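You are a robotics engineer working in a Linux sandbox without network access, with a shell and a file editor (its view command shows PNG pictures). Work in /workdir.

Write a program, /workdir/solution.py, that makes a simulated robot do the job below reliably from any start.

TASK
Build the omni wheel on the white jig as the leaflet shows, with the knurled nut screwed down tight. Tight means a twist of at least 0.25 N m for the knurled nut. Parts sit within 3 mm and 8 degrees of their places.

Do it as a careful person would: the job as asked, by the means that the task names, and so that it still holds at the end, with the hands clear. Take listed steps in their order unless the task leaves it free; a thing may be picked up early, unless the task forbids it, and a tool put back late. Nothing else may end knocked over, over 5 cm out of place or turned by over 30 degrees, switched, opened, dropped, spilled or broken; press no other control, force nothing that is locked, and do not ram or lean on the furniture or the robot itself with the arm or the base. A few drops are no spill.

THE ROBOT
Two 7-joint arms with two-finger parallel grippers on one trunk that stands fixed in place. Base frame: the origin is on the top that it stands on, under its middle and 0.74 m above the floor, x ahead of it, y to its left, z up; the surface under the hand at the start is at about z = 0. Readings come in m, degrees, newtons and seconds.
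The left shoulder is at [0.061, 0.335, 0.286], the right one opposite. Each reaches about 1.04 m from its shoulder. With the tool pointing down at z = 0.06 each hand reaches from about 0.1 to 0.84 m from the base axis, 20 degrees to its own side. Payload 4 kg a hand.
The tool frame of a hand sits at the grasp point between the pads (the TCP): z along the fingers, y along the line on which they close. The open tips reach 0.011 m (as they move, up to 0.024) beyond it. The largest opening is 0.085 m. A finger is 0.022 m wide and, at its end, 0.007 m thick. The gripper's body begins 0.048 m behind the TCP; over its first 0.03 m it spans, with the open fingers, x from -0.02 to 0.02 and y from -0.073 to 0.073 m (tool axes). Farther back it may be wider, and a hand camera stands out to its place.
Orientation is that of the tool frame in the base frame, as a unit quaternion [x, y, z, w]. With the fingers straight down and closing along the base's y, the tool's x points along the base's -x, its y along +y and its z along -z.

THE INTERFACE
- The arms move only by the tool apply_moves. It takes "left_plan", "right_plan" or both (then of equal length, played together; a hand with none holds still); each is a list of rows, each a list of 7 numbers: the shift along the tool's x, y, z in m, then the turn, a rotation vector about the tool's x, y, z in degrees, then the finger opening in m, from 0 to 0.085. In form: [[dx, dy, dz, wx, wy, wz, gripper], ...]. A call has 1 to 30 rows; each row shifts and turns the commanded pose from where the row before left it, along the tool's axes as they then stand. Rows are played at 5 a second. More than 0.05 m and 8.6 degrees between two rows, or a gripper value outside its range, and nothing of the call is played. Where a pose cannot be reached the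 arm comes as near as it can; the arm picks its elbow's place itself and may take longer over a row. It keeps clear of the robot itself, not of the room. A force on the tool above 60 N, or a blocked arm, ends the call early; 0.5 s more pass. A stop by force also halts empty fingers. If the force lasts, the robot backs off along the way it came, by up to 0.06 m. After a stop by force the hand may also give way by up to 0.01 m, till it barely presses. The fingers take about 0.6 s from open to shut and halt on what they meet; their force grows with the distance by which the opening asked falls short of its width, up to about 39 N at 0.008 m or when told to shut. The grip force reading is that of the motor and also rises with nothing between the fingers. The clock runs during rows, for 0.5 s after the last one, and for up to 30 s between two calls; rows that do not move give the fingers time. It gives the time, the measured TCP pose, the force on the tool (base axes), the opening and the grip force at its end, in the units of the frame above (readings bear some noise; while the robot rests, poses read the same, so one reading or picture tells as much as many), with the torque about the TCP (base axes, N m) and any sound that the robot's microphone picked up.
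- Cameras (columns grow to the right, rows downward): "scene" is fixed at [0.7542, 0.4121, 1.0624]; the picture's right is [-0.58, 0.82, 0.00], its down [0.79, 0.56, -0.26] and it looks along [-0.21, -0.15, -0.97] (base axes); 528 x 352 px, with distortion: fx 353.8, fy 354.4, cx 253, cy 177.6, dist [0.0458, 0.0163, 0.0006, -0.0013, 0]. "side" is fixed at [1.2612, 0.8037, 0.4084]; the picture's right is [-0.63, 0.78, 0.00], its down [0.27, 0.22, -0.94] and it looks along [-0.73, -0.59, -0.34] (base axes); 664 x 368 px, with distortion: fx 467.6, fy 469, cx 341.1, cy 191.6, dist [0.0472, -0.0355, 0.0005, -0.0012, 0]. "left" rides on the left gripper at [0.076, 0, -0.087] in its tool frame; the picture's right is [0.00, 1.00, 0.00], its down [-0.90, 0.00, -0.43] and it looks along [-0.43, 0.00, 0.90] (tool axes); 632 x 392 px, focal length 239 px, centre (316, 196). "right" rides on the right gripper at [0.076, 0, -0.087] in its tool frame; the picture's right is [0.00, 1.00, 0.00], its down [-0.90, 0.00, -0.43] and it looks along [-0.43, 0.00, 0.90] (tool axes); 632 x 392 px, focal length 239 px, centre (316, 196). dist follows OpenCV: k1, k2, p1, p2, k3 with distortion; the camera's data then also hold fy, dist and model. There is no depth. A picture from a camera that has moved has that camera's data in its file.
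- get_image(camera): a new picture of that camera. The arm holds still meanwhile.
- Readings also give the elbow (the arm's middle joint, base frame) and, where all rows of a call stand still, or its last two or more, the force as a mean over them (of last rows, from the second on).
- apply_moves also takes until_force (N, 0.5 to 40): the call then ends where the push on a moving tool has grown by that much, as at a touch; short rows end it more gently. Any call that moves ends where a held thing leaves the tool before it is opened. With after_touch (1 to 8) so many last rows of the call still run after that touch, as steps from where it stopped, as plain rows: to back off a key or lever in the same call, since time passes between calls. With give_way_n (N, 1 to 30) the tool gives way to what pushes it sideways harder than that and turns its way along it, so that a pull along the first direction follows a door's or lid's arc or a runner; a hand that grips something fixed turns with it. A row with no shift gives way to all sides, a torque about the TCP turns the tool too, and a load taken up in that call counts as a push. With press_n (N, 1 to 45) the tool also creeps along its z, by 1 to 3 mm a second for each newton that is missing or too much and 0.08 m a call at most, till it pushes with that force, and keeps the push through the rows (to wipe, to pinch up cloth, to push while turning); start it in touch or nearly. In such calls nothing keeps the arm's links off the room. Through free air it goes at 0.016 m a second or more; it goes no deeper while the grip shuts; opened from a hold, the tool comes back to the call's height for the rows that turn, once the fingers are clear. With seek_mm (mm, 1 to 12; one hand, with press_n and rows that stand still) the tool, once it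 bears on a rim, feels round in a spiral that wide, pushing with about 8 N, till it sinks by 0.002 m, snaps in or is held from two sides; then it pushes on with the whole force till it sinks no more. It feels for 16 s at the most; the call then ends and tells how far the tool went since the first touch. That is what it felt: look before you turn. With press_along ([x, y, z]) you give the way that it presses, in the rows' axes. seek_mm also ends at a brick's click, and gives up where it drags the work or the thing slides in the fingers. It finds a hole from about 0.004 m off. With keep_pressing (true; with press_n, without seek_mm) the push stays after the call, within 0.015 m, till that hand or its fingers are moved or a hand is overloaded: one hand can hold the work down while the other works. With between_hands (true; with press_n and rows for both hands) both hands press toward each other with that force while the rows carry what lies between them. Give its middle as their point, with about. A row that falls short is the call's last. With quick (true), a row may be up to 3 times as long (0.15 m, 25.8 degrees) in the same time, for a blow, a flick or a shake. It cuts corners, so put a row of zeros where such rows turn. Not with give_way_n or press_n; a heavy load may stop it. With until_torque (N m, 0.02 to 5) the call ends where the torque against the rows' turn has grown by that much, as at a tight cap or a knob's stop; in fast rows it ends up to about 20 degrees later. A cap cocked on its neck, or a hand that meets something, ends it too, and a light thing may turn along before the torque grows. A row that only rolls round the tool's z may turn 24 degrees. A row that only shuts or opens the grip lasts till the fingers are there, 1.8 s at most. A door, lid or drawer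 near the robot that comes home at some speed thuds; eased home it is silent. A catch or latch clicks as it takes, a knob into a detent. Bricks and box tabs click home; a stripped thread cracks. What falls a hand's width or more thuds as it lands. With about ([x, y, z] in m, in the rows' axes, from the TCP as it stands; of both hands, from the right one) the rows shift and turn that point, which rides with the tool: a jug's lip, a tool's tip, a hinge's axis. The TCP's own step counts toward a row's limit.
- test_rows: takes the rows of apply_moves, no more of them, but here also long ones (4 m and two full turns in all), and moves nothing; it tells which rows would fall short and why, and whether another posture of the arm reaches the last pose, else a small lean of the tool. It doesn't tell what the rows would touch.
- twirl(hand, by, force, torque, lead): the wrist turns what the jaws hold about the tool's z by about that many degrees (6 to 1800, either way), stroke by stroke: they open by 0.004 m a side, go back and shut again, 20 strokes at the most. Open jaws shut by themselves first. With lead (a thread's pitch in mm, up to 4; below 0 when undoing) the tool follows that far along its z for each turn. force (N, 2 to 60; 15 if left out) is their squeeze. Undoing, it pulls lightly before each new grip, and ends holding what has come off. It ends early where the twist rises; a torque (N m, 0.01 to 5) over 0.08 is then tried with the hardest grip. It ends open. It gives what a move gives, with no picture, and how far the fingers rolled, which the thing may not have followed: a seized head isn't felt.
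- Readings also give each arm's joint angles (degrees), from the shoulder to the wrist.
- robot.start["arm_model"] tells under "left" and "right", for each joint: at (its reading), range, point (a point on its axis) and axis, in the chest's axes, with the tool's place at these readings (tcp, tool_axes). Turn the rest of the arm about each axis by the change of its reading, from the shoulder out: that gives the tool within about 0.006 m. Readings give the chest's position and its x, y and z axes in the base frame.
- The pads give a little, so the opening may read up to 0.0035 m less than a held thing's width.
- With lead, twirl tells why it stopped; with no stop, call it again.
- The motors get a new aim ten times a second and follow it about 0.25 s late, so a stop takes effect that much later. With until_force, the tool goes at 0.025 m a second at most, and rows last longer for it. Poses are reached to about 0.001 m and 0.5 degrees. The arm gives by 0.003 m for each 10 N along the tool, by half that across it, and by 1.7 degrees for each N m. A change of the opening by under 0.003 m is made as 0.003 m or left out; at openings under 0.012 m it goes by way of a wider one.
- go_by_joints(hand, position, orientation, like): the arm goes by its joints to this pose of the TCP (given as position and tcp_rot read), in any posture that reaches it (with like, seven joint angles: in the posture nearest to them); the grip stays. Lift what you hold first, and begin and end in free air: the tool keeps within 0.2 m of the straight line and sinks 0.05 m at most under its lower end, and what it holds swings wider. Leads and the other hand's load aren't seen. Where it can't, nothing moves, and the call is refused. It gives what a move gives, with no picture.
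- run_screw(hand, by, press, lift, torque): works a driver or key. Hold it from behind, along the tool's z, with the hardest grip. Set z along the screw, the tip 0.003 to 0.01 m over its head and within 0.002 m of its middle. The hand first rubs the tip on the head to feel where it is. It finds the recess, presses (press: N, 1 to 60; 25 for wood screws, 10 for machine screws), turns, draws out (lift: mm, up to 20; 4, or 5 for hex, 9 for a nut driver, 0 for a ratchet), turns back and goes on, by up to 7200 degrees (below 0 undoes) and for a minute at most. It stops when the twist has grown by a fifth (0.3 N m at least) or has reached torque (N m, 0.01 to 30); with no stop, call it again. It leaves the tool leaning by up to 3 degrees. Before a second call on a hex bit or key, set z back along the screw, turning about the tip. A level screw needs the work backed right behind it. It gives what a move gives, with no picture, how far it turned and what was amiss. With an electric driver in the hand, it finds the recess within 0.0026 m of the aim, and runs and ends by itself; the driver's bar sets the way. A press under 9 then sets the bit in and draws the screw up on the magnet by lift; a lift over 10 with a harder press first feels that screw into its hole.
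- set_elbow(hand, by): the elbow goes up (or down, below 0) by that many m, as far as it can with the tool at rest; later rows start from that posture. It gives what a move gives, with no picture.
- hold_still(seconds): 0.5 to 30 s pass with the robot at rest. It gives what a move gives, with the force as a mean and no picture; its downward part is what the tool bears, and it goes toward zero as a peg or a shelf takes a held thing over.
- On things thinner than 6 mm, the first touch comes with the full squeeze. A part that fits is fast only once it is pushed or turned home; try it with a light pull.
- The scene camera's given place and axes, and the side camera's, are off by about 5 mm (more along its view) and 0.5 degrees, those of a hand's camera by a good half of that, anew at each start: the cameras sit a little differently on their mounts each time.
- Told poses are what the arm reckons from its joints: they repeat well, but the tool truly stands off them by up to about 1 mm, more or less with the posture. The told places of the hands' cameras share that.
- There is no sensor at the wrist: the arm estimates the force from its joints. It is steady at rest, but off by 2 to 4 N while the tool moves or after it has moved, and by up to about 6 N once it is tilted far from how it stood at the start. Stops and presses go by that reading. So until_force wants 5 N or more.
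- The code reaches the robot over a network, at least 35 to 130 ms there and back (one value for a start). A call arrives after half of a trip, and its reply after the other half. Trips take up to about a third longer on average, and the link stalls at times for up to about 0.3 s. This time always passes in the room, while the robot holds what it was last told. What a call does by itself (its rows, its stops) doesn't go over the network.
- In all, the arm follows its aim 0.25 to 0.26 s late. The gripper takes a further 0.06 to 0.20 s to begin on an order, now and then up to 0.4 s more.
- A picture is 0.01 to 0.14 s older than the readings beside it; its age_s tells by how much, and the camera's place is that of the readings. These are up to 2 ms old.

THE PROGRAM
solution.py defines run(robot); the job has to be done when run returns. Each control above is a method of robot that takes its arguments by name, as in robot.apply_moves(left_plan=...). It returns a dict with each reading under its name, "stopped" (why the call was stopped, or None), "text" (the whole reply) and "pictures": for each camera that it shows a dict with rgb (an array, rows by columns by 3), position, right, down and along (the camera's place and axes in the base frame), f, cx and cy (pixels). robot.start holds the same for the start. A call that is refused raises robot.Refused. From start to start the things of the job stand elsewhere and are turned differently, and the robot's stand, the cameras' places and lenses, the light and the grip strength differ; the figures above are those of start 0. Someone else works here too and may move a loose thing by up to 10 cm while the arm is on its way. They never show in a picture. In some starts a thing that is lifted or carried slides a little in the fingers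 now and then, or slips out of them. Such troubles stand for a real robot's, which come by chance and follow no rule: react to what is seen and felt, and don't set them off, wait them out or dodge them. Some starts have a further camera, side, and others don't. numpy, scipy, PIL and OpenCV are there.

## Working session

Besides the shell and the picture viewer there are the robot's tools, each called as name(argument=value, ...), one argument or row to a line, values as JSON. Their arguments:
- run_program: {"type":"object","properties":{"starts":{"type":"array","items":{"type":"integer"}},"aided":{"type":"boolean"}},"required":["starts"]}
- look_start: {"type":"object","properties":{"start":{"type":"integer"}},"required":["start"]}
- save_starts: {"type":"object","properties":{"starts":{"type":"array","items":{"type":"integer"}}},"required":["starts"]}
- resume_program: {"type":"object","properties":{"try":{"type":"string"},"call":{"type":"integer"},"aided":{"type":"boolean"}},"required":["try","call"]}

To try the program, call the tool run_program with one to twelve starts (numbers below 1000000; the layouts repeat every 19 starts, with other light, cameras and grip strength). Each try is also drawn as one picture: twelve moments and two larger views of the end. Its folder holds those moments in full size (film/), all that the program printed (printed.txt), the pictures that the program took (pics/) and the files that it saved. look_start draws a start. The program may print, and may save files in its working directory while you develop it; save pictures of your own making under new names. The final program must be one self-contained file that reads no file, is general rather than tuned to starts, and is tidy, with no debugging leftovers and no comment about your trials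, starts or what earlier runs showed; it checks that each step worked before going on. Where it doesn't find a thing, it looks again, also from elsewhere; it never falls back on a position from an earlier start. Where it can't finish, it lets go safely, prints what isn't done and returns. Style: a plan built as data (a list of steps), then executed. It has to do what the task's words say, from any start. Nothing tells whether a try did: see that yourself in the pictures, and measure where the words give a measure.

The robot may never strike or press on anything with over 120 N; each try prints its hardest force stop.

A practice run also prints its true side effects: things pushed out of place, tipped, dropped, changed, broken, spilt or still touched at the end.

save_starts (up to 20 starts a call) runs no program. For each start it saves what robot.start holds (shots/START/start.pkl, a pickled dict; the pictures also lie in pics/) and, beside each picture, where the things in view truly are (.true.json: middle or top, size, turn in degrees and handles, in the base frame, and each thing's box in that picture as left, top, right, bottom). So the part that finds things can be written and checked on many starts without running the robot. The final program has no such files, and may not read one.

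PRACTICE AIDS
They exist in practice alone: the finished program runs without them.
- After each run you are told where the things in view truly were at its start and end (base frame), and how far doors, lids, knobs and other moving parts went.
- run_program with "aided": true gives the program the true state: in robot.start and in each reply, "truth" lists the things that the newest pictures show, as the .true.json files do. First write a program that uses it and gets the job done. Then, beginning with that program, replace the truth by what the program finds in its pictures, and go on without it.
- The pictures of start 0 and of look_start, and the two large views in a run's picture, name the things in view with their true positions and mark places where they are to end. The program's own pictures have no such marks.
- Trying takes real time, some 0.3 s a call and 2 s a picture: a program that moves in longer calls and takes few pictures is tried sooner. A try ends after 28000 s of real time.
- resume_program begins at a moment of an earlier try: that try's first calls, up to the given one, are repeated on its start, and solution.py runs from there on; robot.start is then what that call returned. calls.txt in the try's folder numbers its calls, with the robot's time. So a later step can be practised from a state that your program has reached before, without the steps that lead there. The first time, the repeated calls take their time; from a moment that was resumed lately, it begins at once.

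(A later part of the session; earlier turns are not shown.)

```bash
cd /workdir; ls; ls dev; wc -l dev/*.py solution.py
```

```text
__pycache__
dev
m_scene.png
pics
runs
shots
solution.py
start0
t.png
t0.png
t1.png
a_geom.py
b1_shapes.py
b2_parts.py
ba.py
ba2.py
build.sh
c1_vision.py
c2_finding.py
c6.npy
c6b.npy
c6c.npy
d1_arm.py
d2_room.py
e1_grips.py
e2_job.py
fake.py
lib.py
old
p6.pkl
t1.py
t10.py
t11.py
t12.py
t13.py
t14.py
t15.py
t16.py
t17.py
t18.py
t19.py
t2.py
t20.py
t21.py
t3.py
t4.py
t5.py
t6.py
t7.py
t8.py
t9.py
z_cal.py
z_data.py
z_dev.py
z_truth.py
    98 dev/a_geom.py
    85 dev/b1_shapes.py
    19 dev/b2_parts.py
    59 dev/ba.py
    43 dev/ba2.py
   202 dev/c1_vision.py
   146 dev/c2_finding.py
   115 dev/d1_arm.py
   161 dev/d2_room.py
    85 dev/e1_grips.py
   360 dev/e2_job.py
    31 dev/fake.py
    48 dev/lib.py
    12 dev/t1.py
     6 dev/t10.py
    11 dev/t11.py
    10 dev/t12.py
     9 dev/t13.py
     7 dev/t14.py
    10 dev/t15.py
    34 dev/t16.py
    31 dev/t17.py
    15 dev/t18.py
    12 dev/t19.py
     8 dev/t2.py
    14 dev/t20.py
     6 dev/t21.py
    11 dev/t3.py
    13 dev/t4.py
    17 dev/t5.py
    26 dev/t6.py
    26 dev/t7.py
     6 dev/t8.py
    31 dev/t9.py
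    18 dev/z_cal.py
    13 dev/z_data.py
    23 dev/z_dev.py
    46 dev/z_truth.py
  1294 solution.py
  3161 total
```

```bash
cd /workdir/dev; cat a_geom.py b1_shapes.py b2_parts.py
```

```text
"""Builds the omni wheel on its jig: hub, five rollers, middle plate, five rollers, cover, washer, nut.

Every part is found in pictures, fitted with a model of its edges, gripped, measured again in the
hand over its place, lowered by feel and checked. Lengths are in m and angles in degrees, except in
the tables of shapes, which are in mm. A pose is a 4 x 4 matrix in the base frame.
"""
import functools
from collections import namedtuple

import cv2
import numpy as np
from scipy.optimize import least_squares
from scipy.spatial import ConvexHull
from scipy.spatial.transform import Rotation

MM = 0.001
UP = np.array([0.0, 0.0, 1.0])
WIDE = 0.085


class Trouble(Exception):
    """Something didn't go as planned; the step may be tried again."""


class GiveUp(Exception):
    """The job can't be finished."""


# ---------------------------------------------------------------- geometry

def turn(vector):
    return Rotation.from_rotvec(vector, degrees=True).as_matrix()


def turn_of(matrix):
    return Rotation.from_matrix(matrix).as_rotvec(degrees=True)


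def heading(angle):
    return np.array([np.cos(np.radians(angle)), np.sin(np.radians(angle)), 0.0])


def bearing(vector):
    return float(np.degrees(np.arctan2(vector[1], vector[0])))


def wrap(angle, period=360.0):
    return (angle + period / 2) % period - period / 2


def length(vectors):
    return np.linalg.norm(vectors, axis=-1)


def unit(vectors):
    return vectors / np.maximum(length(vectors), 1e-12)[..., None]


def ramp(value, zero, one):
    return np.clip((value - zero) / (one - zero), 0.0, 1.0)


def pose(position=(0, 0, 0), axes=np.eye(3)):
    matrix = np.eye(4)
    matrix[:3, :3], matrix[:3, 3] = axes, position
    return matrix


def level(x=0.0, y=0.0, z=0.0, yaw=0.0):
    return pose((x, y, z), turn(UP * yaw))


def shifted(matrix, shift):
    return pose(shift) @ matrix


def carry(matrix, points):
    return points @ matrix[:3, :3].T + matrix[:3, 3]


def inverse(matrix):
    return np.linalg.inv(matrix)


def yaw_of(matrix):
    return bearing(matrix[:3, 0])


def angle_between(a, b):
    return float(np.degrees(np.arccos(np.clip(a @ b, -1, 1))))


def box(x, y, z, step):
    """Points that fill the box with these three ranges."""
    ticks = [np.linspace(a, b, int(np.ceil(abs(b - a) / step)) + 1) for a, b in (x, y, z)]
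    return np.stack(np.meshgrid(*ticks, indexing="ij"), -1).reshape(-1, 3)


# ---------------------------------------------------------------- shapes of the parts (mm)

def circle(radius, middle=(0, 0), corners=48):
    angles = np.arange(corners) * 2 * np.pi / corners
    return np.c_[np.cos(angles), np.sin(angles)] * radius + middle


def pentagon(apothem):
    return circle(apothem / np.cos(np.pi / 5), corners=5)


def star(half_pocket, first_pocket):
    """A plate's outline, from the line between the middle of a pocket and the middle of an arm."""
    half = np.c_[half_pocket, np.zeros(len(half_pocket))]
    sector = np.r_[half[::-1] * [1, -1, 1], half]
    return np.concatenate([sector @ turn(UP * (first_pocket + 72 * k)).T for k in range(5)])[:, :2]


def prism(outline, bottom, top, hole=None):
    return [(bottom, outline), (top, outline)], hole


def lathe(profile, hole=None):
    corners = int(np.clip(4 * max(radius for _, radius in profile), 10, 60))
    return [(z, circle(radius, corners=corners)) for z, radius in profile], hole


class Shape:
    """A part's model, made of solids that are stacks of outlines: its edges and what lies inside it."""
    CELL, REACH, SPACING = 0.25, 70.0, 1.6

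    def __init__(self, solids, axes=np.eye(3)):
        self.axes = axes
        size = int(2 * self.REACH / self.CELL)
        self.low, self.high = np.full((size, size), 1e3), np.full((size, size), -1e3)
        edges = []
        for levels, hole in solids:
            self._fill(levels, hole)
            edges += self._edges(levels)
            if hole is not None:
                edges += self._edges([(levels[0][0], hole[::-1]), (levels[-1][0], hole[::-1])])
        self.points, self.tangents, self.face_a, self.face_b = np.array(edges).transpose(1, 0, 2) @ axes.T
        self.points *= MM
        self.sharp = (self.face_a * self.face_b).sum(1) < 0.8
        self.extent = np.array([self.points.min(0), self.points.max(0)])
        self.middle, self.radius = UP * self.extent[:, 2].mean(), length(self.points[:, :2]).max()
        grid = box(*(self.extent + [[1.5 * MM], [-1.5 * MM]]).T, step=np.ptp(self.extent, axis=0).max() / 20)
        self.body = grid[self.holds(grid)]

    def _fill(self, levels, hole):
        def area(outline):
            corners = np.round(((outline + self.REACH) / self.CELL - 0.5) * 16).astype(np.int32)
            return cv2.fillPoly(np.zeros(self.low.shape, np.uint8), [corners], 1, shift=4) > 0

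        for (z0, outline0), (z1, outline1) in zip(levels, levels[1:]):
            inside = area((outline0 + outline1) / 2)
            if hole is not None:
                inside &= ~area(hole)
            self.low[inside] = np.minimum(self.low[inside], z0)
            self.high[inside] = np.maximum(self.high[inside], z1)

    def _edges(self, levels):
        """Points along the edges of a stack, each with its direction and the two faces' normals."""
        rings = np.array([np.c_[outline, np.full(len(outline), z)] for z, outline in levels])
        onward = np.roll(rings, -1, 1)
        sides = unit(np.cross(onward[:-1] - rings[:-1], rings[1:] - rings[:-1]))
        cap = np.broadcast_to(UP, (1,) + sides.shape[1:])
        lines = [(rings, onward, np.r_[-cap, sides], np.r_[sides, cap]),
                 (rings[:-1], rings[1:], np.roll(sides, 1, 1), sides)]
        samples = []
        for group in lines:
            for start, end, face_a, face_b in zip(*(part.reshape(-1, 3) for part in group)):
                count = max(1, round(length(end - start) / self.SPACING))
                samples += [(start + (end - start) * (k + 0.5) / count, unit(end - start), face_a, face_b)
                            for k in range(count)]
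        return samples

    def holds(self, points):
        """Which of these points (m, in the part's frame) lie inside the part."""
        local = points @ self.axes / MM
        cell = np.clip((local[..., :2] + self.REACH) / self.CELL, 0, len(self.low) - 1).astype(int)
        cell = cell[..., 1], cell[..., 0]
        return (self.low[cell] < local[..., 2]) & (local[..., 2] < self.high[cell])


POCKET = [(22.9, 8.85), (37.0, 17.9), (56.9, 17.9), (56.0, 24.45), (53.9, 28.7)]
SEATED_POCKET = POCKET[:2] + [(47.5, 17.9), (47.5, 24.45), (53.6, 24.45), (53.6, 17.9)] + POCKET[2:]
BARREL = [(z, 12.05 - 2.35 * (z / 16.4) ** 2) for z in np.linspace(-16.4, 16.4, 13)]
SCREWS = [prism(circle(3.3, 36 * heading(72 * k)[:2], 12), 5.2, 6.2) for k in range(5)]

SHAPES = {
    "jig": Shape([lathe([(0, 45.9), (5.2, 45.9)]), lathe([(5.2, 22.1), (20, 22.1)]), prism(pentagon(7.4), 20, 29.5)]
                 + SCREWS),
    "hub": Shape([prism(star(SEATED_POCKET, 0), 0, 11), prism(pentagon(12.7), 11, 42.4),
                  lathe([(42.4, 5.9), (61.6, 5.9), (62.6, 5.1)])]),
    "middle": Shape([prism(star(POCKET, 0), 0, 9.5, pentagon(13.5)),
                     prism(star(SEATED_POCKET, 36), 9.5, 25, pentagon(13.5))]),
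    "cover": Shape([prism(star(POCKET, 36), 0, 8, pentagon(13.5))]),
    "washer": Shape([lathe([(0, 20.9), (8, 20.9)], circle(6.6, corners=24))]),
    "nut": Shape([lathe([(4.5, 18.8), (14.2, 18.8)], circle(6.4, corners=24))]),
    "roller": Shape([lathe(BARREL), lathe([(-23.2, 2.5), (23.2, 2.5)])], axes=turn([90, 0, 0])),
}
```

```bash
cd /workdir/dev; cat c1_vision.py c2_finding.py
```

```text
# ---------------------------------------------------------------- the gripper's shape

def tip_reach(opening):
    """How far the finger tips reach beyond the TCP; they move on an arc."""
    return 0.011 + 0.05715 * (np.sqrt(1 - (opening / 2 / 0.05715 - 0.096) ** 2) - 0.7627)


def gripper_blocks(opening):
    """The gripper as convex blocks in the tool frame, each given by its corners."""
    face, tip = opening / 2 / MM, tip_reach(opening) / MM
    sections = [  # half width in x, then corners in (y, z)
        (11, [(face, tip), (face + 6.5, tip), (face, tip - 38), (face + 6.5, tip - 38)]),
        (7.5, [(face + 6, tip - 6.5), (face + 13, tip - 6.5), (face, tip - 45), (face + 13, tip - 45)]),
        (19.5, [(face, tip - 39), (face + 14, tip - 39), (6, -85), (20, -85)]),
        (13.5, [(face + 10, tip - 40), (face + 31, tip - 44), (face + 31, tip - 55), (66, -74), (40, -80)]),
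    ]
    blocks = [[(x, side * y, z) for x in (-half, half) for y, z in corners]
              for half, corners in sections for side in (-1, 1)]
    blocks.append([(x, y, z) for x, z in ((-20, -48), (20, -48), (-37, -78), (37, -78)) for y in (-35, 35)])
    return [np.array(block) * MM for block in blocks]


# ---------------------------------------------------------------- pictures

GOOD_FIT = 0.3


def camera_of(picture):
    axes = np.array([picture["right"], picture["down"], picture["along"]]).T
    return pose(picture["position"], Rotation.from_matrix(axes).as_matrix())


class View:
    """One picture with its camera. A hand's camera is placed by the tool's pose, and the gripper is masked."""

    def __init__(self, picture, arm=None):
        self.rgb = np.asarray(picture["rgb"], np.float32)
        self.light = (self.rgb / 255) ** 2.2
        self.focal = np.array([picture["f"], picture.get("fy", picture["f"])])
        self.centre = np.array([picture["cx"], picture["cy"]]) - 0.5
        self.bend = np.asarray(picture.get("dist", np.zeros(5)), float)
        self.told = arm.tool @ arm.camera if arm else camera_of(picture)
        self.correct(arm.mount if arm else np.zeros(6))
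        self.clear = np.zeros(self.rgb.shape[:2], np.uint8)
        self.clear[2:-2, 2:-2] = 1
        if arm:
            self.tool, self.opening = arm.tool, arm.width
            for block in gripper_blocks(arm.width):
                self.cover(carry(arm.tool, block), margin=2 if arm.mount.any() else 10)

    def colours(self):
        return colours_of(self)

    def correct(self, mount):
        """Applies how the camera truly sits: a shift and a turn, in its own axes."""
        self.camera = self.told @ pose(mount[:3], turn(mount[3:]))
        self.eye = self.camera[:3, 3]

    def project(self, points):
        local = (points - self.eye) @ self.camera[:3, :3]
        flat = np.clip(local[..., :2] / np.maximum(local[..., 2:], 1e-4), -50, 50)
        if self.bend.any():
            k1, k2, p1, p2, k3 = self.bend
            x, y = flat[..., 0], flat[..., 1]
            r2 = np.minimum(x * x + y * y, 1.5)
            flat = flat * (1 + r2 * (k1 + r2 * (k2 + r2 * k3)))[..., None] + np.stack(
                [2 * p1 * x * y + p2 * (r2 + 2 * x * x), p1 * (r2 + 2 * y * y) + 2 * p2 * x * y], -1)
        return flat * self.focal + self.centre

    def cover(self, corners, margin):
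        """Marks what a convex thing with these corners hides."""
        hull = cv2.convexHull(np.round(self.project(corners)).astype(np.int32))
        cv2.fillConvexPoly(self.clear, hull, 0)
        cv2.polylines(self.clear, [hull], True, 0, 2 * margin)

    @staticmethod
    def sample(image, pixels, smooth=cv2.INTER_LINEAR):
        """The image's values at these pixels (any shape by 2); zero outside it."""
        flat = pixels.reshape(-1, 2).astype(np.float32)
        rows = np.resize(flat, (len(flat) // 512 + 1, 512, 2))
        values = cv2.remap(image, rows, None, smooth).reshape(-1, *image.shape[2:])
        return values[:len(flat)].reshape(pixels.shape[:-1] + image.shape[2:])

    def shows(self, points, things=()):
        """Which points are in the picture and hidden neither by the gripper nor by these (shape, pose)."""
        seen = self.sample(self.clear, self.project(points), cv2.INTER_NEAREST) > 0
        steps = np.r_[np.arange(0.7, 20, 0.9), np.arange(20, 80, 2.0)][:, None] * MM
        for shape, where in things:
            local = carry(inverse(where), points[seen])
            rays = unit(carry(inverse(where), self.eye) - local)
            seen[seen] = ~shape.holds(local[:, None] + rays[:, None] * steps).any(1)
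        return seen


class Edges:
    """The edges of a shape that a view should show, and the picture's edges that lie near each of them."""
    STEP = 0.5

    def __init__(self, view, shape, where, axes, spread, others):
        rotation = where[:3, :3]
        to_eye = carry(inverse(where), view.eye) - shape.points
        front_a, front_b = (shape.face_a * to_eye).sum(1) > 0, (shape.face_b * to_eye).sum(1) > 0
        use = np.flatnonzero((front_a != front_b) | (shape.sharp & front_a))
        lifted = shape.points[use] + 0.45 * MM * unit(shape.face_a[use] + shape.face_b[use])
        use = use[view.shows(carry(where, lifted), [(shape, where), *others])]
        points = carry(where, shape.points[use])
        pixels = view.project(points)
        along = unit(view.project(points + shape.tangents[use] @ rotation.T * 0.1 * MM) - pixels)
        across = along[:, ::-1] * [1, -1]
        arms = points - carry(where, shape.middle)
        moves = [np.broadcast_to(axis, arms.shape) for axis in axes.T]
        moves += [np.cross(axis, arms) * np.radians(1) for axis in axes.T]
        self.gain = np.stack([((view.project(points + 0.01 * move * size) - pixels) * across).sum(1) * 100
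                              for move, size in zip(moves, spread)], 1)
        self.view, self.local, self.pixels, self.along, self.across = view, shape.points[use], pixels, along, across

    def search(self, reach):
        """Finds the strongest steps in colour within so many pixels across each edge."""
        offsets = np.arange(-reach - 1.5, reach + 1.6, self.STEP)
        lines = self.pixels[:, None] + self.across[:, None] * offsets[:, None]
        colour = sum(View.sample(self.view.light, lines + self.along[:, None] * side, cv2.INTER_CUBIC)
                     for side in (-1, 0, 1)) / 3
        slope = length(colour[:, 2:] - colour[:, :-2])
        contrast = slope / (colour[:, 1:-1].mean(2) + 0.04)
        before, here, after = slope[:, :-2], slope[:, 1:-1], slope[:, 2:]
        peak = (here > before) & (here >= after) & (View.sample(self.view.clear, lines[:, 2:-2]) > 0)
        strength = peak * contrast[:, 1:-1] ** 2 / (contrast[:, 1:-1] ** 2 + 0.35 ** 2)
        place = offsets[2:-2] + self.STEP * (before - after) / np.minimum(2 * (before + after - 2 * here), -1e-6)
        best = np.argsort(-strength, axis=1)[:, :7]
        self.found, self.strength = np.take_along_axis(place, best, 1), np.take_along_axis(strength, best, 1)


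class Fit:
    """The pose near a guess at which a shape's edges lie on the edges in the views.

    spread tells how uncertain the guess is: three shifts (mm) and three turns along the given axes.
    """

    def __init__(self, views, shape, guess, spread, axes=np.eye(3), others=()):
        self.views, self.shape, self.guess, self.axes, self.others = views, shape, guess, axes, others
        self.spread = np.array(spread, float) * [MM, MM, MM, 1, 1, 1]
        self.state, self.quality, self.pose, self.count = np.zeros(6), 0.0, guess, 0
        for wide, blurs in ((True, (1.5, 1.0)), (False, (1.2, 0.9, 0.7)), (False, (0.7, 0.6, 0.6))):
            if not self._look(wide):
                self.quality = 0.0
                return
            step = self._scan() if wide else np.zeros(6)
            for blur in blurs:
                step = self._refine(step, blur)
            self.state = self.state + step
            self.pose = self._pose_at(self.state)
            self.quality = float(self._match(step, 0.8).max(1).mean())

    def _pose_at(self, state):
        change = state * self.spread
        pivot = carry(self.guess, self.shape.middle)
        return pose(pivot + self.axes @ change[:3], turn(self.axes @ change[3:])) @ shifted(self.guess, -pivot)

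    def _look(self, wide):
        self.edges = [Edges(view, self.shape, self.pose, self.axes, self.spread, self.others) for view in self.views]
        self.edges = [edges for edges in self.edges if len(edges.pixels)]
        self.count = sum(len(edges.pixels) for edges in self.edges)
        if self.count < 12:
            return False
        self.gain = np.concatenate([edges.gain for edges in self.edges])
        self.reach = int(np.clip(3 * np.percentile(length(self.gain), 90), 4, 30)) if wide else 4
        for edges in self.edges:
            edges.search(self.reach)
        self.found = np.concatenate([edges.found for edges in self.edges])
        self.strength = np.concatenate([edges.strength for edges in self.edges])
        return True

    def _match(self, step, blur):
        return self.strength * np.exp(-0.5 * ((self.found - (self.gain @ step)[:, None]) / blur) ** 2)

    def _scan(self):
        """Tries many poses, then more round the best ones."""
        random = np.random.default_rng(0)
        rows = random.permutation(self.count)[:400]
        offsets = np.arange(-self.reach, self.reach + 0.1, Edges.STEP)
        trials = random.normal(size=(2500, 6)) * 1.3
        for blur, keep, jitter in ((max(1.5, self.reach / 9), 40, 0.3), (1.4, 15, 0.12), (1.0, 1, 0.0)):
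            miss = (self.found[rows, None] - offsets[:, None]) / blur
            table = (self.strength[rows, None] * np.exp(-0.5 * miss ** 2)).max(2)
            column = np.round((trials @ self.gain[rows].T + self.reach) / Edges.STEP).astype(int)
            score = table[np.arange(len(rows)), np.clip(column, 0, len(offsets) - 1)].mean(1)
            best = trials[np.argsort(0.003 * (trials ** 2).sum(1) - score)[:keep]]
            trials = np.r_[best, np.repeat(best, 1200 // keep, 0) + random.normal(size=(1200, 6)) * jitter]
        return best[0]

    def _refine(self, step, blur):
        for _ in range(3):
            match = self._match(step, blur)
            self.weight = match.max(1)
            self.target = np.take_along_axis(self.found, match.argmax(1)[:, None], 1)[:, 0]
            pull = self.gain.T * self.weight
            self.sureness = pull @ self.gain + np.eye(6)
            step = np.linalg.solve(self.sureness, pull @ self.target - self.state)
        return step


# ---------------------------------------------------------------- finding things by colour and outline

Look = namedtuple("Look", "colour height turns")
LOOKS = {  # the height (mm) at which the outline lies, and the turns that look different
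    "jig": Look("white", 5, [0]),
    "hub": Look("white", 9, range(0, 72, 8)),
    "middle": Look("red", 19, range(0, 72, 8)),
    "cover": Look("blue", 6, range(0, 72, 8)),
    "washer": Look("yellow", 6, [0]),
    "nut": Look("yellow", 10, [0]),
    "roller": Look("black", 17, range(0, 180, 15)),
}
DISCS = ("washer", "nut")
Sighting = namedtuple("Sighting", "score kind pose view")


def colours_of(view):
    """How much each pixel has of each colour that matters, judged against the green of the table."""
    logs = np.log(cv2.GaussianBlur(view.rgb, (0, 0), 0.6) + 12)
    hue, light = logs[..., ::2] - logs[..., 1:2], logs.mean(2)
    green, usual = np.array([-0.22, -0.19]), 5.0
    for _ in range(3):
        table = (length(hue - green) < 0.12) & (view.clear > 0) & (light > 4.2)
        if table.any():
            green, usual = np.median(hue[table], 0), np.median(light[table])
    hue, light = hue - green, light - usual
    redder, bluer = hue[..., 0], hue[..., 1]
    colours = {
        "table": ramp(length(hue), 0.18, 0.11) * ramp(light, -1.3, -0.9) * ramp(light, 0.5, 0.35),
        "wood": ramp(length(hue - [0.35, -0.1]), 0.2, 0.12) * ramp(light, -0.8, -0.4),
        "white": ramp(length(hue - [0.2, 0.16]), 0.2, 0.13) * ramp(light, -0.15, 0.15),
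        "black": ramp(length(hue - [0.23, 0.13]), 0.28, 0.18) * ramp(light, -0.1, -0.35),
        "red": ramp(redder, 0.35, 0.55) * ramp(bluer, -0.3, -0.15),
        "blue": ramp(bluer - redder, 0.1, 0.25) * ramp(bluer, 0.1, 0.2),
        "yellow": ramp(bluer, -0.15, -0.3) * ramp(redder, 0.0, 0.1),
    }
    glint = 0.6 * colours["white"]
    colours["red"], colours["blue"] = np.maximum(colours["red"], glint), np.maximum(colours["blue"], glint)
    colours["yellow"] = np.maximum(colours["yellow"], glint + 0.6 * colours["wood"])
    colours["ground"] = np.maximum(colours["table"], colours["wood"])
    return {name: (image * view.clear).astype(np.float32) for name, image in colours.items()}


class Chart:
    """A grid over the part of the room that the arms reach, onto which pictures are laid."""

    def __init__(self, cell):
        self.cell = cell
        x, y = np.meshgrid(np.arange(-0.2, 1.2, cell), np.arange(-0.5, 0.5, cell))
        self.points = np.stack([x, y, 0 * x], -1)

    def lay(self, view, names, height):
        pixels = view.project(self.points + UP * height).astype(np.float32)
        return [cv2.remap(view.colours[name], pixels, None, cv2.INTER_LINEAR) for name in names]

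    def room_in(self, mask):
        """How far each cell of a mask lies from its border."""
        return cv2.distanceTransform(mask.astype(np.uint8), cv2.DIST_L2, 3) * self.cell

    def stencil(self, radius, yaw):
        """The points of a square patch of the grid, as a thing that is turned by yaw has them."""
        ticks = np.arange(-int(radius / self.cell), int(radius / self.cell) + 1) * self.cell
        x, y = np.meshgrid(ticks, ticks)
        return np.stack([x, y, 0 * x], -1) @ turn(UP * yaw)

    def matches(self, own, ground, stencils, least):
        """(score, pose) where own colour fills a stencil's inside and the ground shows round it."""
        def share(image, mask):
            return cv2.filter2D(image, -1, mask.astype(np.float32) / mask.sum(), borderType=cv2.BORDER_CONSTANT)

        best, yaws = np.zeros_like(own), np.zeros_like(own)
        for yaw, inside, outside in stencils:
            score = share(own, inside) * share(ground, outside)
            yaws[score > best] = yaw
            best = np.maximum(best, score)
        peaks = (best > least) & (best == cv2.dilate(best, np.ones((9, 9))))
        found = [(float(score), level(*point, yaw)) for score, point, yaw in zip(best[peaks], self.points[peaks], yaws[peaks])]
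        return sorted(found, key=lambda match: -match[0])


FINE, COARSE = Chart(0.002), Chart(0.005)


@functools.lru_cache(maxsize=None)
def stencils_of(kind):
    shape, stencils = SHAPES[kind], []
    for yaw in LOOKS[kind].turns:
        points = FINE.stencil(shape.radius + 0.014, yaw)
        inside = np.any([shape.holds(points + UP * z) for z in np.linspace(*shape.extent[:, 2], 15)[1:-1]], 0)
        if kind == "roller":
            inside &= np.abs(points[..., 1]) < 0.016
        apart = FINE.room_in(~inside)
        outside = (apart > 0.0025) & (apart < 0.011)
        if kind in ("middle", "washer", "nut"):
            outside &= length(points) > shape.radius
        stencils.append((yaw, inside, outside))
    return stencils


def sightings(views, kinds, least=0.3):
    """Where these views seem to show parts of these kinds, the likeliest first."""
    found = []
    for view in views:
        for kind in kinds:
            look = LOOKS[kind]
            own, ground = FINE.lay(view, (look.colour, "ground" if kind == "roller" else "table"), look.height * MM)
            found += [Sighting(score, kind, where, view)
                      for score, where in FINE.matches(own, ground * (1 - own), stencils_of(kind), least)]
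    return sorted(found, key=lambda sighting: -sighting.score)


def seen_as(views, colour, height=0.0):
    """For each view, how much each cell of the coarse chart has of a colour."""
    return np.array([COARSE.lay(view, [colour], height)[0] for view in views])


def find_leaflet(views, facing):
    """Points on the leaflet and its stand. It faces a given place, and is known by its edge on the table."""
    width, depth, height, lean = 0.42, 0.193, 0.265, 0.135
    table = seen_as(views, "table").max(0)
    paper = seen_as(views, "white").max(0) * (1 - table)
    stencils = []
    for yaw in range(0, 360, 2):
        x, y, _ = np.moveaxis(COARSE.stencil(width / 2 + 0.04, yaw), -1, 0)
        beyond = np.maximum(np.abs(x) - width / 2, -y)
        stencils.append((yaw, (beyond < 0) & (y < 0.05), (beyond > 0) & (beyond < 0.02) & (y < 0.04)))
    face = box((-width / 2, width / 2), (0, 0), (0, height), 0.01)
    face[:, 1] = face[:, 2] * lean / height
    for _, where in COARSE.matches(paper, table, stencils, 0.3):
        if carry(inverse(where), facing)[1] < -0.05:
            print("leaflet", _, carry(where, np.array([0, depth / 2, 0])).round(3), yaw_of(where))  # dev
            return carry(where, np.r_[face, box((-width / 2, width / 2), (lean, depth), (0, 0.2), 0.02)])
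    return None


def find_tray(views):
    """Points that fill the wooden tray."""
    wood = (seen_as(views, "wood", 0.012).max(0) > 0.5) & (seen_as(views, "table", 0.012).max(0) < 0.5)
    outlines, _ = cv2.findContours(wood.astype(np.uint8), cv2.RETR_EXTERNAL, cv2.CHAIN_APPROX_SIMPLE)
    inside = np.zeros(wood.shape, np.uint8)
    for outline in sorted(outlines, key=cv2.contourArea)[-1:]:
        if cv2.contourArea(outline) * COARSE.cell ** 2 > 0.005:
            cv2.fillConvexPoly(inside, cv2.convexHull(outline), 1)
    return np.concatenate([COARSE.points[inside > 0] + UP * z for z in (0.008, 0.02)])
```

```bash
cd /workdir/dev; cat d1_arm.py d2_room.py e1_grips.py
```

```text
# ---------------------------------------------------------------- the arm

def tool_axes(yaw, lean=(0, 0)):
    """yaw tells where the tool's x (the camera's side) points, lean which way and how far the fingers lean."""
    return turn([lean[1], -lean[0], 0]) @ turn(UP * yaw) @ np.diag([1.0, -1.0, -1.0])


def backed(tool, distance):
    return shifted(tool, -tool[:3, 2] * distance)


class Arm:
    """One arm: its readings, its reach, and moves to poses of the tool."""
    HAND_LENGTH, NEAREST, FARTHEST, MOST_ROLL = 0.3095, 0.252, 0.718, 115.0

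    def __init__(self, robot, hand):
        self.robot, self.hand, self.side = robot, hand, 1 if hand == "left" else -1
        self.shoulder = np.array([0.061, 0.335 * self.side, 0.286])
        self.read(robot.start)
        self.camera, self.mount = inverse(self.tool) @ camera_of(robot.start["pictures"][hand]), np.zeros(6)
        self.aim, self.opening, self.holding = self.tool, WIDE, None

    def read(self, reply):
        self.tool = pose(reply[self.hand + "_position"], Rotation.from_quat(reply[self.hand + "_tcp_rot"]).as_matrix())
        self.width = reply[self.hand + "_grip_width"]
        self.roll = reply[self.hand + "_joint angles"][6]
        self.reply = reply

    def look(self):
        return View(self.robot.get_image(camera=self.hand)["pictures"][self.hand], self)

    def raised(self, height):
        return shifted(self.aim, UP * max(0.0, height - self.aim[2, 3]))

    def to_wrist(self, tool):
        return backed(tool, self.HAND_LENGTH)[:3, 3] - self.shoulder

    def reaches(self, tool, spare=0.0):
        to_wrist = self.to_wrist(tool)
        return self.NEAREST + spare <= length(to_wrist) <= self.FARTHEST - spare and length(to_wrist[:2]) > 0.15

    def stance(self, tool, roll=0.0):
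        """Position, yaw and lean. The yaw is counted so that the last joint stays in its range, near this roll."""
        lean = unit(tool[:2, 2]) * angle_between(tool[:3, 2], -UP)
        yaw = bearing(turn([-lean[1], lean[0], 0]) @ tool[:3, 0])
        expected = bearing(self.to_wrist(tool)) - self.side * roll
        return np.r_[tool[:3, 3], expected + wrap(yaw - expected), lean]

    def can_stand(self, tool):
        roll = self.stance(tool)[3] - bearing(self.to_wrist(tool))
        return self.reaches(tool) and abs(roll) <= self.MOST_ROLL

    def swing(self, tool):
        """How far the hand has to turn to get to this pose."""
        return abs(self.stance(tool)[3] - self.stance(self.aim, self.roll)[3])

    def way(self, goals, pace):
        """The poses, one for each row, that lead through these goals with a halt at each."""
        poses, here = [], self.stance(self.aim, self.roll)
        for goal in goals:
            there = self.stance(goal)
            if abs(wrap(there[3] - here[3])) < 8:
                there[3] = here[3] + wrap(there[3] - here[3])
            rows = max(1, int(np.ceil(max(length(there[:3] - here[:3]) / pace, length(there[3:] - here[3:]) / 7.5))))
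            poses += [pose(s[:3], tool_axes(s[3], s[4:])) for s in np.linspace(here, there, rows + 1)[1:]] + [goal]
            here = there
        return poses

    def play(self, rows, **options):
        reply = self.robot.apply_moves(**{self.hand + "_plan": [[*map(float, row), self.opening] for row in rows]},
                                       **options)
        self.read(reply)
        if reply["stopped"] or options.keys() - {"until_force"}:
            self.aim = self.tool
        if self.holding and self.width < self.holding - 5 * MM:
            self.holding = None
            print(reply["text"][-400:])  # dev
            raise Trouble("the part slipped out of the fingers")
        return reply["stopped"]

    def move(self, *goals, pace=0.04, touching=False, **options):
        """Moves through these poses. Unless it may be touching something, the tool has to get there."""
        poses = [self.aim] + self.way(goals, pace)
        steps = [inverse(a) @ b for a, b in zip(poses, poses[1:])]
        rows = [[*step[:3, 3], *turn_of(step[:3, :3])] for step in steps]
        for first in range(0, len(rows), 30):
            self.aim = poses[min(first + 30, len(rows))]
            stopped = self.play(rows[first:first + 30], **options)
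            if stopped:
                raise Trouble(f"a move was stopped: {stopped}")
        if not touching:
            miss = inverse(self.aim) @ self.tool
            if length(miss[:3, 3]) > 5 * MM or length(turn_of(miss[:3, :3])) > 3:
                self.aim = self.tool
                raise Trouble("the hand didn't get where it was sent")
            self.settle(0.7)

    def settle(self, share):
        """Rows only tell steps, so the pose aimed at drifts: in free air the reading corrects it."""
        miss = inverse(self.aim) @ self.tool
        self.aim = self.aim @ pose(miss[:3, 3] * share, turn(turn_of(miss[:3, :3]) * share))

    def grip(self, opening):
        self.opening, self.holding = float(np.clip(opening, 0, WIDE)), None
        self.play([np.zeros(6)] * 2)

    def twirl(self, angle, pitch, torque):
        """Turns a nut, and ends open. Tells whether its twist rose to the torque."""
        reply = self.robot.twirl(hand=self.hand, by=angle, force=15, torque=torque, lead=pitch * np.sign(angle))
        self.read(reply)
        self.aim, self.opening, self.holding = self.tool, min(self.width, WIDE), None
        print("    twirl", {k: reply[k] for k in ("stopped", "t", "fingers rolled", "strokes")})  # dev
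        return "torque asked" in (reply["stopped"] or "")


# ---------------------------------------------------------------- the things on the table, and ways between them

class Thing:
    """A part or the jig. Once built in, it has a seat on another thing."""

    def __init__(self, kind, where):
        self.kind, self.shape, self.pose = kind, SHAPES[kind], where
        self.base = self.seat = None

    @property
    def place(self):
        return self.pose[:3, 3]

    def cloud(self):
        return carry(self.pose, np.r_[self.shape.points[::2], self.shape.body])


class Solid:
    """Convex blocks that move with the tool."""

    def __init__(self, blocks):
        self.blocks, self.corners = blocks, np.concatenate(blocks)
        self.planes = [np.unique(ConvexHull(block).equations.round(6), axis=0) for block in blocks]

    def gap(self, tool, obstacles):
        """The least room left to the table and to obstacles (points, each with its own margin)."""
        local = carry(inverse(tool), obstacles[:, :3])
        near = ((local > self.corners.min(0) - 0.05) & (local < self.corners.max(0) + 0.05)).all(1)
        gaps = [((local[near] @ planes[:, :3].T + planes[:, 3]).max(1) - obstacles[near, 3]).min(initial=0.03)
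                for planes in self.planes]
        return min(*gaps, carry(tool, self.corners)[:, 2].min())


@functools.lru_cache(maxsize=None)
def bare_hand(opening):
    camera, wrist = box((0.03, 0.1), (-0.03, 0.03), (-0.125, -0.072), 1), box((-0.045, 0.045), (-0.045, 0.045), (-0.35, -0.085), 1)
    return Solid(gripper_blocks(opening) + [camera, wrist])


def hand_solid(opening, load=None):
    """The hand, and with it the outline of a load given as (shape, pose in the hand)."""
    hand = bare_hand(round(opening, 3))
    if load is None:
        return hand
    shape = load[0]
    outline = box(*shape.extent.T, 1) if shape is SHAPES["roller"] else post((0, 0), shape.radius, *shape.extent[:, 2])
    return Solid(hand.blocks + [carry(load[1], outline)])


def with_margin(points, margin):
    return np.c_[points, np.full(len(points), margin)]


def post(middle, radius, bottom, top):
    """Points on an upright cylinder."""
    ring = circle(radius, middle, 20)
    return np.concatenate([np.c_[ring, np.full(len(ring), z)] for z in np.linspace(bottom, top, 2 + int((top - bottom) / 0.015))])


ROBOT_POSTS = np.r_[post((0.06, 0.33), 0.048, 0, 0.25), post((0.06, -0.33), 0.048, 0, 0.25),
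                    post((0.02, 0), 0.05, 0, 0.1), post((0.02, 0), 0.025, 0.1, 0.5)]


class Room:
    """What is known of the table: things, the leaflet on its stand and the roller tray."""

    def __init__(self):
        self.things, self.leaflet, self.tray = [], np.zeros((0, 3)), np.zeros((0, 3))
        self.space = np.zeros(COARSE.points.shape[:2])

    @property
    def jig(self):
        return self.things[0]

    def loose(self, kind=None):
        return [thing for thing in self.things if thing.base is None and thing.kind != "jig" and kind in (None, thing.kind)]

    def built(self, kind=None):
        return [thing for thing in self.things if (thing.base or thing.kind == "jig") and kind in (None, thing.kind)]

    def survey(self, views, wanted):
        """Finds the loose parts of a list of kinds, and what else is on the table. Tells whether all were found."""
        leaflet = find_leaflet(views, self.jig.place)
        self.leaflet = self.leaflet if leaflet is None else leaflet
        table, self.tray = seen_as(views, "table").max(0) > 0.5, find_tray(views)
        self.things, missing = self.built(), list(wanted)
        for sighting in sightings(views, set(wanted), 0.45):
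            thing = self.identify(sighting) if missing else None
            if thing and thing.kind in missing:
                missing.remove(thing.kind)
                self.things.append(thing)
                table |= length((COARSE.points - thing.place)[..., :2]) < thing.shape.radius + 0.01
        self.space = COARSE.room_in(cv2.morphologyEx(table.astype(np.uint8), cv2.MORPH_CLOSE, np.ones((3, 3))))
        print("survey", missing, [(t.kind, *(t.place * 1000).round().astype(int).tolist(), round(yaw_of(t.pose))) for t in self.loose()])  # dev
        return not missing

    def identify(self, sighting):
        """The new thing that a sighting shows, if it is none of the known ones and its edges bear it out."""
        _, kind, where, view = sighting
        place, radius = where[:3, 3], SHAPES[kind].radius
        if (any(length((thing.place - place)[:2]) < max(radius, thing.shape.radius) for thing in self.things)
                or not view.shows(place[None] + UP * LOOKS[kind].height * MM,
                                  [(thing.shape, thing.pose) for thing in self.things])[0]):
            return None
        if kind == "roller":
            in_tray = (length((self.tray - place)[:, :2]) < 0.008).any()
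            where = shifted(where, UP * (0.018 if in_tray else 0.012))
        fits = {other: Fit([view], SHAPES[other], where, (3, 3, 0.5, 0, 0, 5 * (kind not in DISCS)))
                for other in (DISCS if kind in DISCS else [kind])}
        kind = max(fits, key=lambda other: fits[other].quality)
        found = fits[kind].pose
        return Thing(kind, level(*found[:2, 3], where[2, 3], yaw_of(found))) if fits[kind].quality > GOOD_FIT else None

    def free_spots(self, thing, near):
        """Places on the table where a thing can be put down, the nearest first."""
        radius = thing.shape.radius
        spots = COARSE.points[::3, ::3][self.space[::3, ::3] > radius + 0.025]
        others = np.concatenate([other.cloud() for other in self.things if other is not thing])
        for spot in sorted(spots, key=lambda spot: length(spot - near)):
            if (length(spot - self.jig.place) > radius + 0.1
                    and length((others - spot)[:, :2]).min() > radius + 0.025):
                yield spot

    def update(self, thing, where):
        """Notes a new pose of a thing, and of the rollers that it bears."""
        thing.pose = where
        for roller in self.built("roller"):
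            if roller.base is thing:
                roller.pose = where @ roller.seat

    def around(self, thing):
        """The shapes and poses of the other things that may hide this one."""
        return [(other.shape, other.pose) for other in self.things
                if other is not thing and length(other.place - thing.place) < 0.16]

    def obstacles(self, without=None, tray=True):
        clouds = [thing.cloud() for thing in self.things if thing is not without] + [self.tray] * tray
        return np.r_[with_margin(np.concatenate(clouds + [np.zeros((0, 3))]), 0.0), with_margin(np.r_[self.leaflet, ROBOT_POSTS], 0.01)]

    def route(self, arm, goal, solid, without=None):
        """Goals for the arm that lead to this one, as low and as straight as the things in the way allow."""
        obstacles, ends = self.obstacles(without), (arm.aim, goal)
        end_gaps = [solid.gap(end, obstacles) for end in ends]

        def clear(tool):
            wanted = min(0.012, *(gap + 0.2 * length(tool[:3, 3] - end[:3, 3]) for gap, end in zip(end_gaps, ends)))
            return arm.reaches(tool, spare=-0.006) and solid.gap(tool, obstacles) > wanted - 0.001

        start, end = arm.stance(arm.aim, arm.roll), arm.stance(goal)
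        across = np.cross(UP, unit((end - start)[:3] * [1, 1, 0]))
        choices = [(height, detour) for height in np.arange(0.03, 0.36, 0.015) for detour in (0, 0.08, -0.08, 0.16, -0.16)]
        for height, detour in sorted(choices, key=lambda choice: choice[0] + abs(choice[1])):
            first, last = (shifted(tool, UP * max(0.0, height - tool[2, 3])) for tool in ends)
            half = (start + end) / 2
            half = pose((first[:3, 3] + last[:3, 3]) / 2 + across * detour, tool_axes(half[3], half[4:]))
            goals = [first] * int(height > start[2]) + [half] * (detour != 0) + [last] * int(height > end[2]) + [goal]
            if all(clear(tool) for tool in arm.way(goals, 0.012)):
                return goals
        raise Trouble("there is no free way")


# ---------------------------------------------------------------- how each part is held and where it goes (mm)

# A hold: the point of the part's top that lies between the fingers, the way of the tool's x, the width there,
# how deep the finger tips go, how much wider the fingers open to get there, and the tilts that it allows.
Hold = namedtuple("Hold", "point way width depth room tilts")
Grasp = namedtuple("Grasp", "tool hold tilt")
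ANY_TILT, STEEP = range(-45, 64, 3), [tilt for tilt in range(-45, 64, 3) if abs(tilt) >= 30]


def plate_holds(top, depth, most_tilt):
    """Upright fingers wedge into two pockets. Tilted ones would ride up there, so they take the neck of an arm."""
    pockets = [Hold(10.6 * heading(angle) + UP * top, angle + flip, 48.5, depth, 22, range(-most_tilt, most_tilt + 1, 3))
               for angle in range(36, 360, 72) for flip in (0, 180)]
    necks = [Hold(32.1 * heading(angle) + UP * top, angle + flip, 13.8, 6.3, 9, STEEP)
             for angle in range(0, 360, 72) for flip in (0, 180)]
    return pockets + necks


def round_holds(top, width, depth):
    return [Hold(UP * top, way, width, depth, 16, ANY_TILT) for way in range(0, 360, 15)]


HOLDS = {
    "hub": [Hold(1.5 * heading(angle) + UP * 42.4, angle + flip, 28.5, 20, 20, ANY_TILT)
            for angle in range(0, 360, 72) for flip in (90, -90)],
    "middle": plate_holds(25, 12, 18),
    "cover": plate_holds(8, 6.3, 9),
    "washer": round_holds(8, 41.8, 6.3),
    "nut": round_holds(14.2, 37.6, 9.5),
    "roller": [Hold(np.zeros(3), way, 24, 6, 6.5, ANY_TILT) for way in (90, -90)],
}


def grasps(thing):
    """Every way to take a thing as it lies."""
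    for hold in HOLDS[thing.kind]:
        yaw, reach, depth = yaw_of(thing.pose) + hold.way, tip_reach(hold.width * MM), hold.depth * MM
        for tilt in hold.tilts:
            if thing.kind == "roller":
                axes = tool_axes(yaw, heading(yaw + 90)[:2] * tilt)
                yield Grasp(backed(pose(thing.place, axes), reach - depth * (1 - abs(tilt) / 75)), hold, abs(tilt))
                continue
            # A tilted finger dips into the part with one corner; that corner's cut is centred on the hold.
            axes, angle = tool_axes(yaw, heading(yaw)[:2] * tilt), np.radians(abs(tilt))
            behind = depth * np.tan(angle)
            ahead = min(0.022 / np.cos(angle) - behind, depth / max(np.tan(angle), 1e-6))
            sign = 1 if tilt >= 0 else -1
            corner = carry(thing.pose, hold.point * MM) - UP * depth - sign * heading(yaw) * (ahead - behind) / 2
            yield Grasp(backed(pose(corner + sign * 0.011 * axes[:, 0], axes), reach), hold, abs(tilt))


# How a part goes in: the poses on its seat that are alike, how high over it and how far aside the hand looks from,
# the heights at which it feels for a hindrance, how it wiggles then (x, y, turn), and how far the fingers let go.
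Way = namedtuple("Way", "turns hover aside stages wiggle release")
FIFTHS, ANY_TURN = [level(yaw=yaw) for yaw in range(0, 360, 72)], [level(yaw=yaw) for yaw in range(0, 360, 15)]
LEANING = [pose(axes=turn([0, 18, 0])) @ level(yaw=yaw) for yaw in (0, 180)]
WAYS = {
    "hub": Way(FIFTHS, 25, 0, (12, 6, 0), (1.2, 1.2, 3), 12),
    "roller": Way(LEANING, 45, 0, (15, 9, 3, 0), (1.0, 1.6, 0), 6),
    "middle": Way(FIFTHS, 64, 60, (54, 47, 34, 28, 12, 5, 0), (1.2, 1.2, 2), 8),
    "cover": Way(FIFTHS, 40, 60, (29, 22, 12, 6, 3, 0), (1.2, 1.2, 2), 4),
    "washer": Way(ANY_TURN, 32, 35, (21, 15, 8, 0), (1.5, 1.5, 0), 10),
    "nut": Way(ANY_TURN, 25, 35, (14,), (0, 0, 0), 10),
}

Step = namedtuple("Step", "name action kind base seat")


def roller_steps(base, first_pocket, height):
    return [Step(f"roller {k + 1} in the {base} plate", "build", "roller", base,
                 level(yaw=first_pocket + 72 * k) @ level(50.55 * MM, 0, height * MM)) for k in range(5)]


PLAN = [
    Step("hub plate on the jig", "build", "hub", "jig", level(z=20 * MM)),
    *roller_steps("hub", 0, 8),
    Step("middle plate on the hub", "build", "middle", "hub", level(z=11 * MM)),
    *roller_steps("middle", 36, 22),
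    Step("cover plate on the middle plate", "build", "cover", "middle", level(z=25 * MM)),
    Step("washer on the stud", "build", "washer", "hub", level(z=44 * MM)),
    Step("nut started on the stud", "start_nut", "nut", "hub", level(z=52 * MM)),
    Step("nut screwed down tight", "tighten", "nut", "hub", level(z=52 * MM)),
]
```

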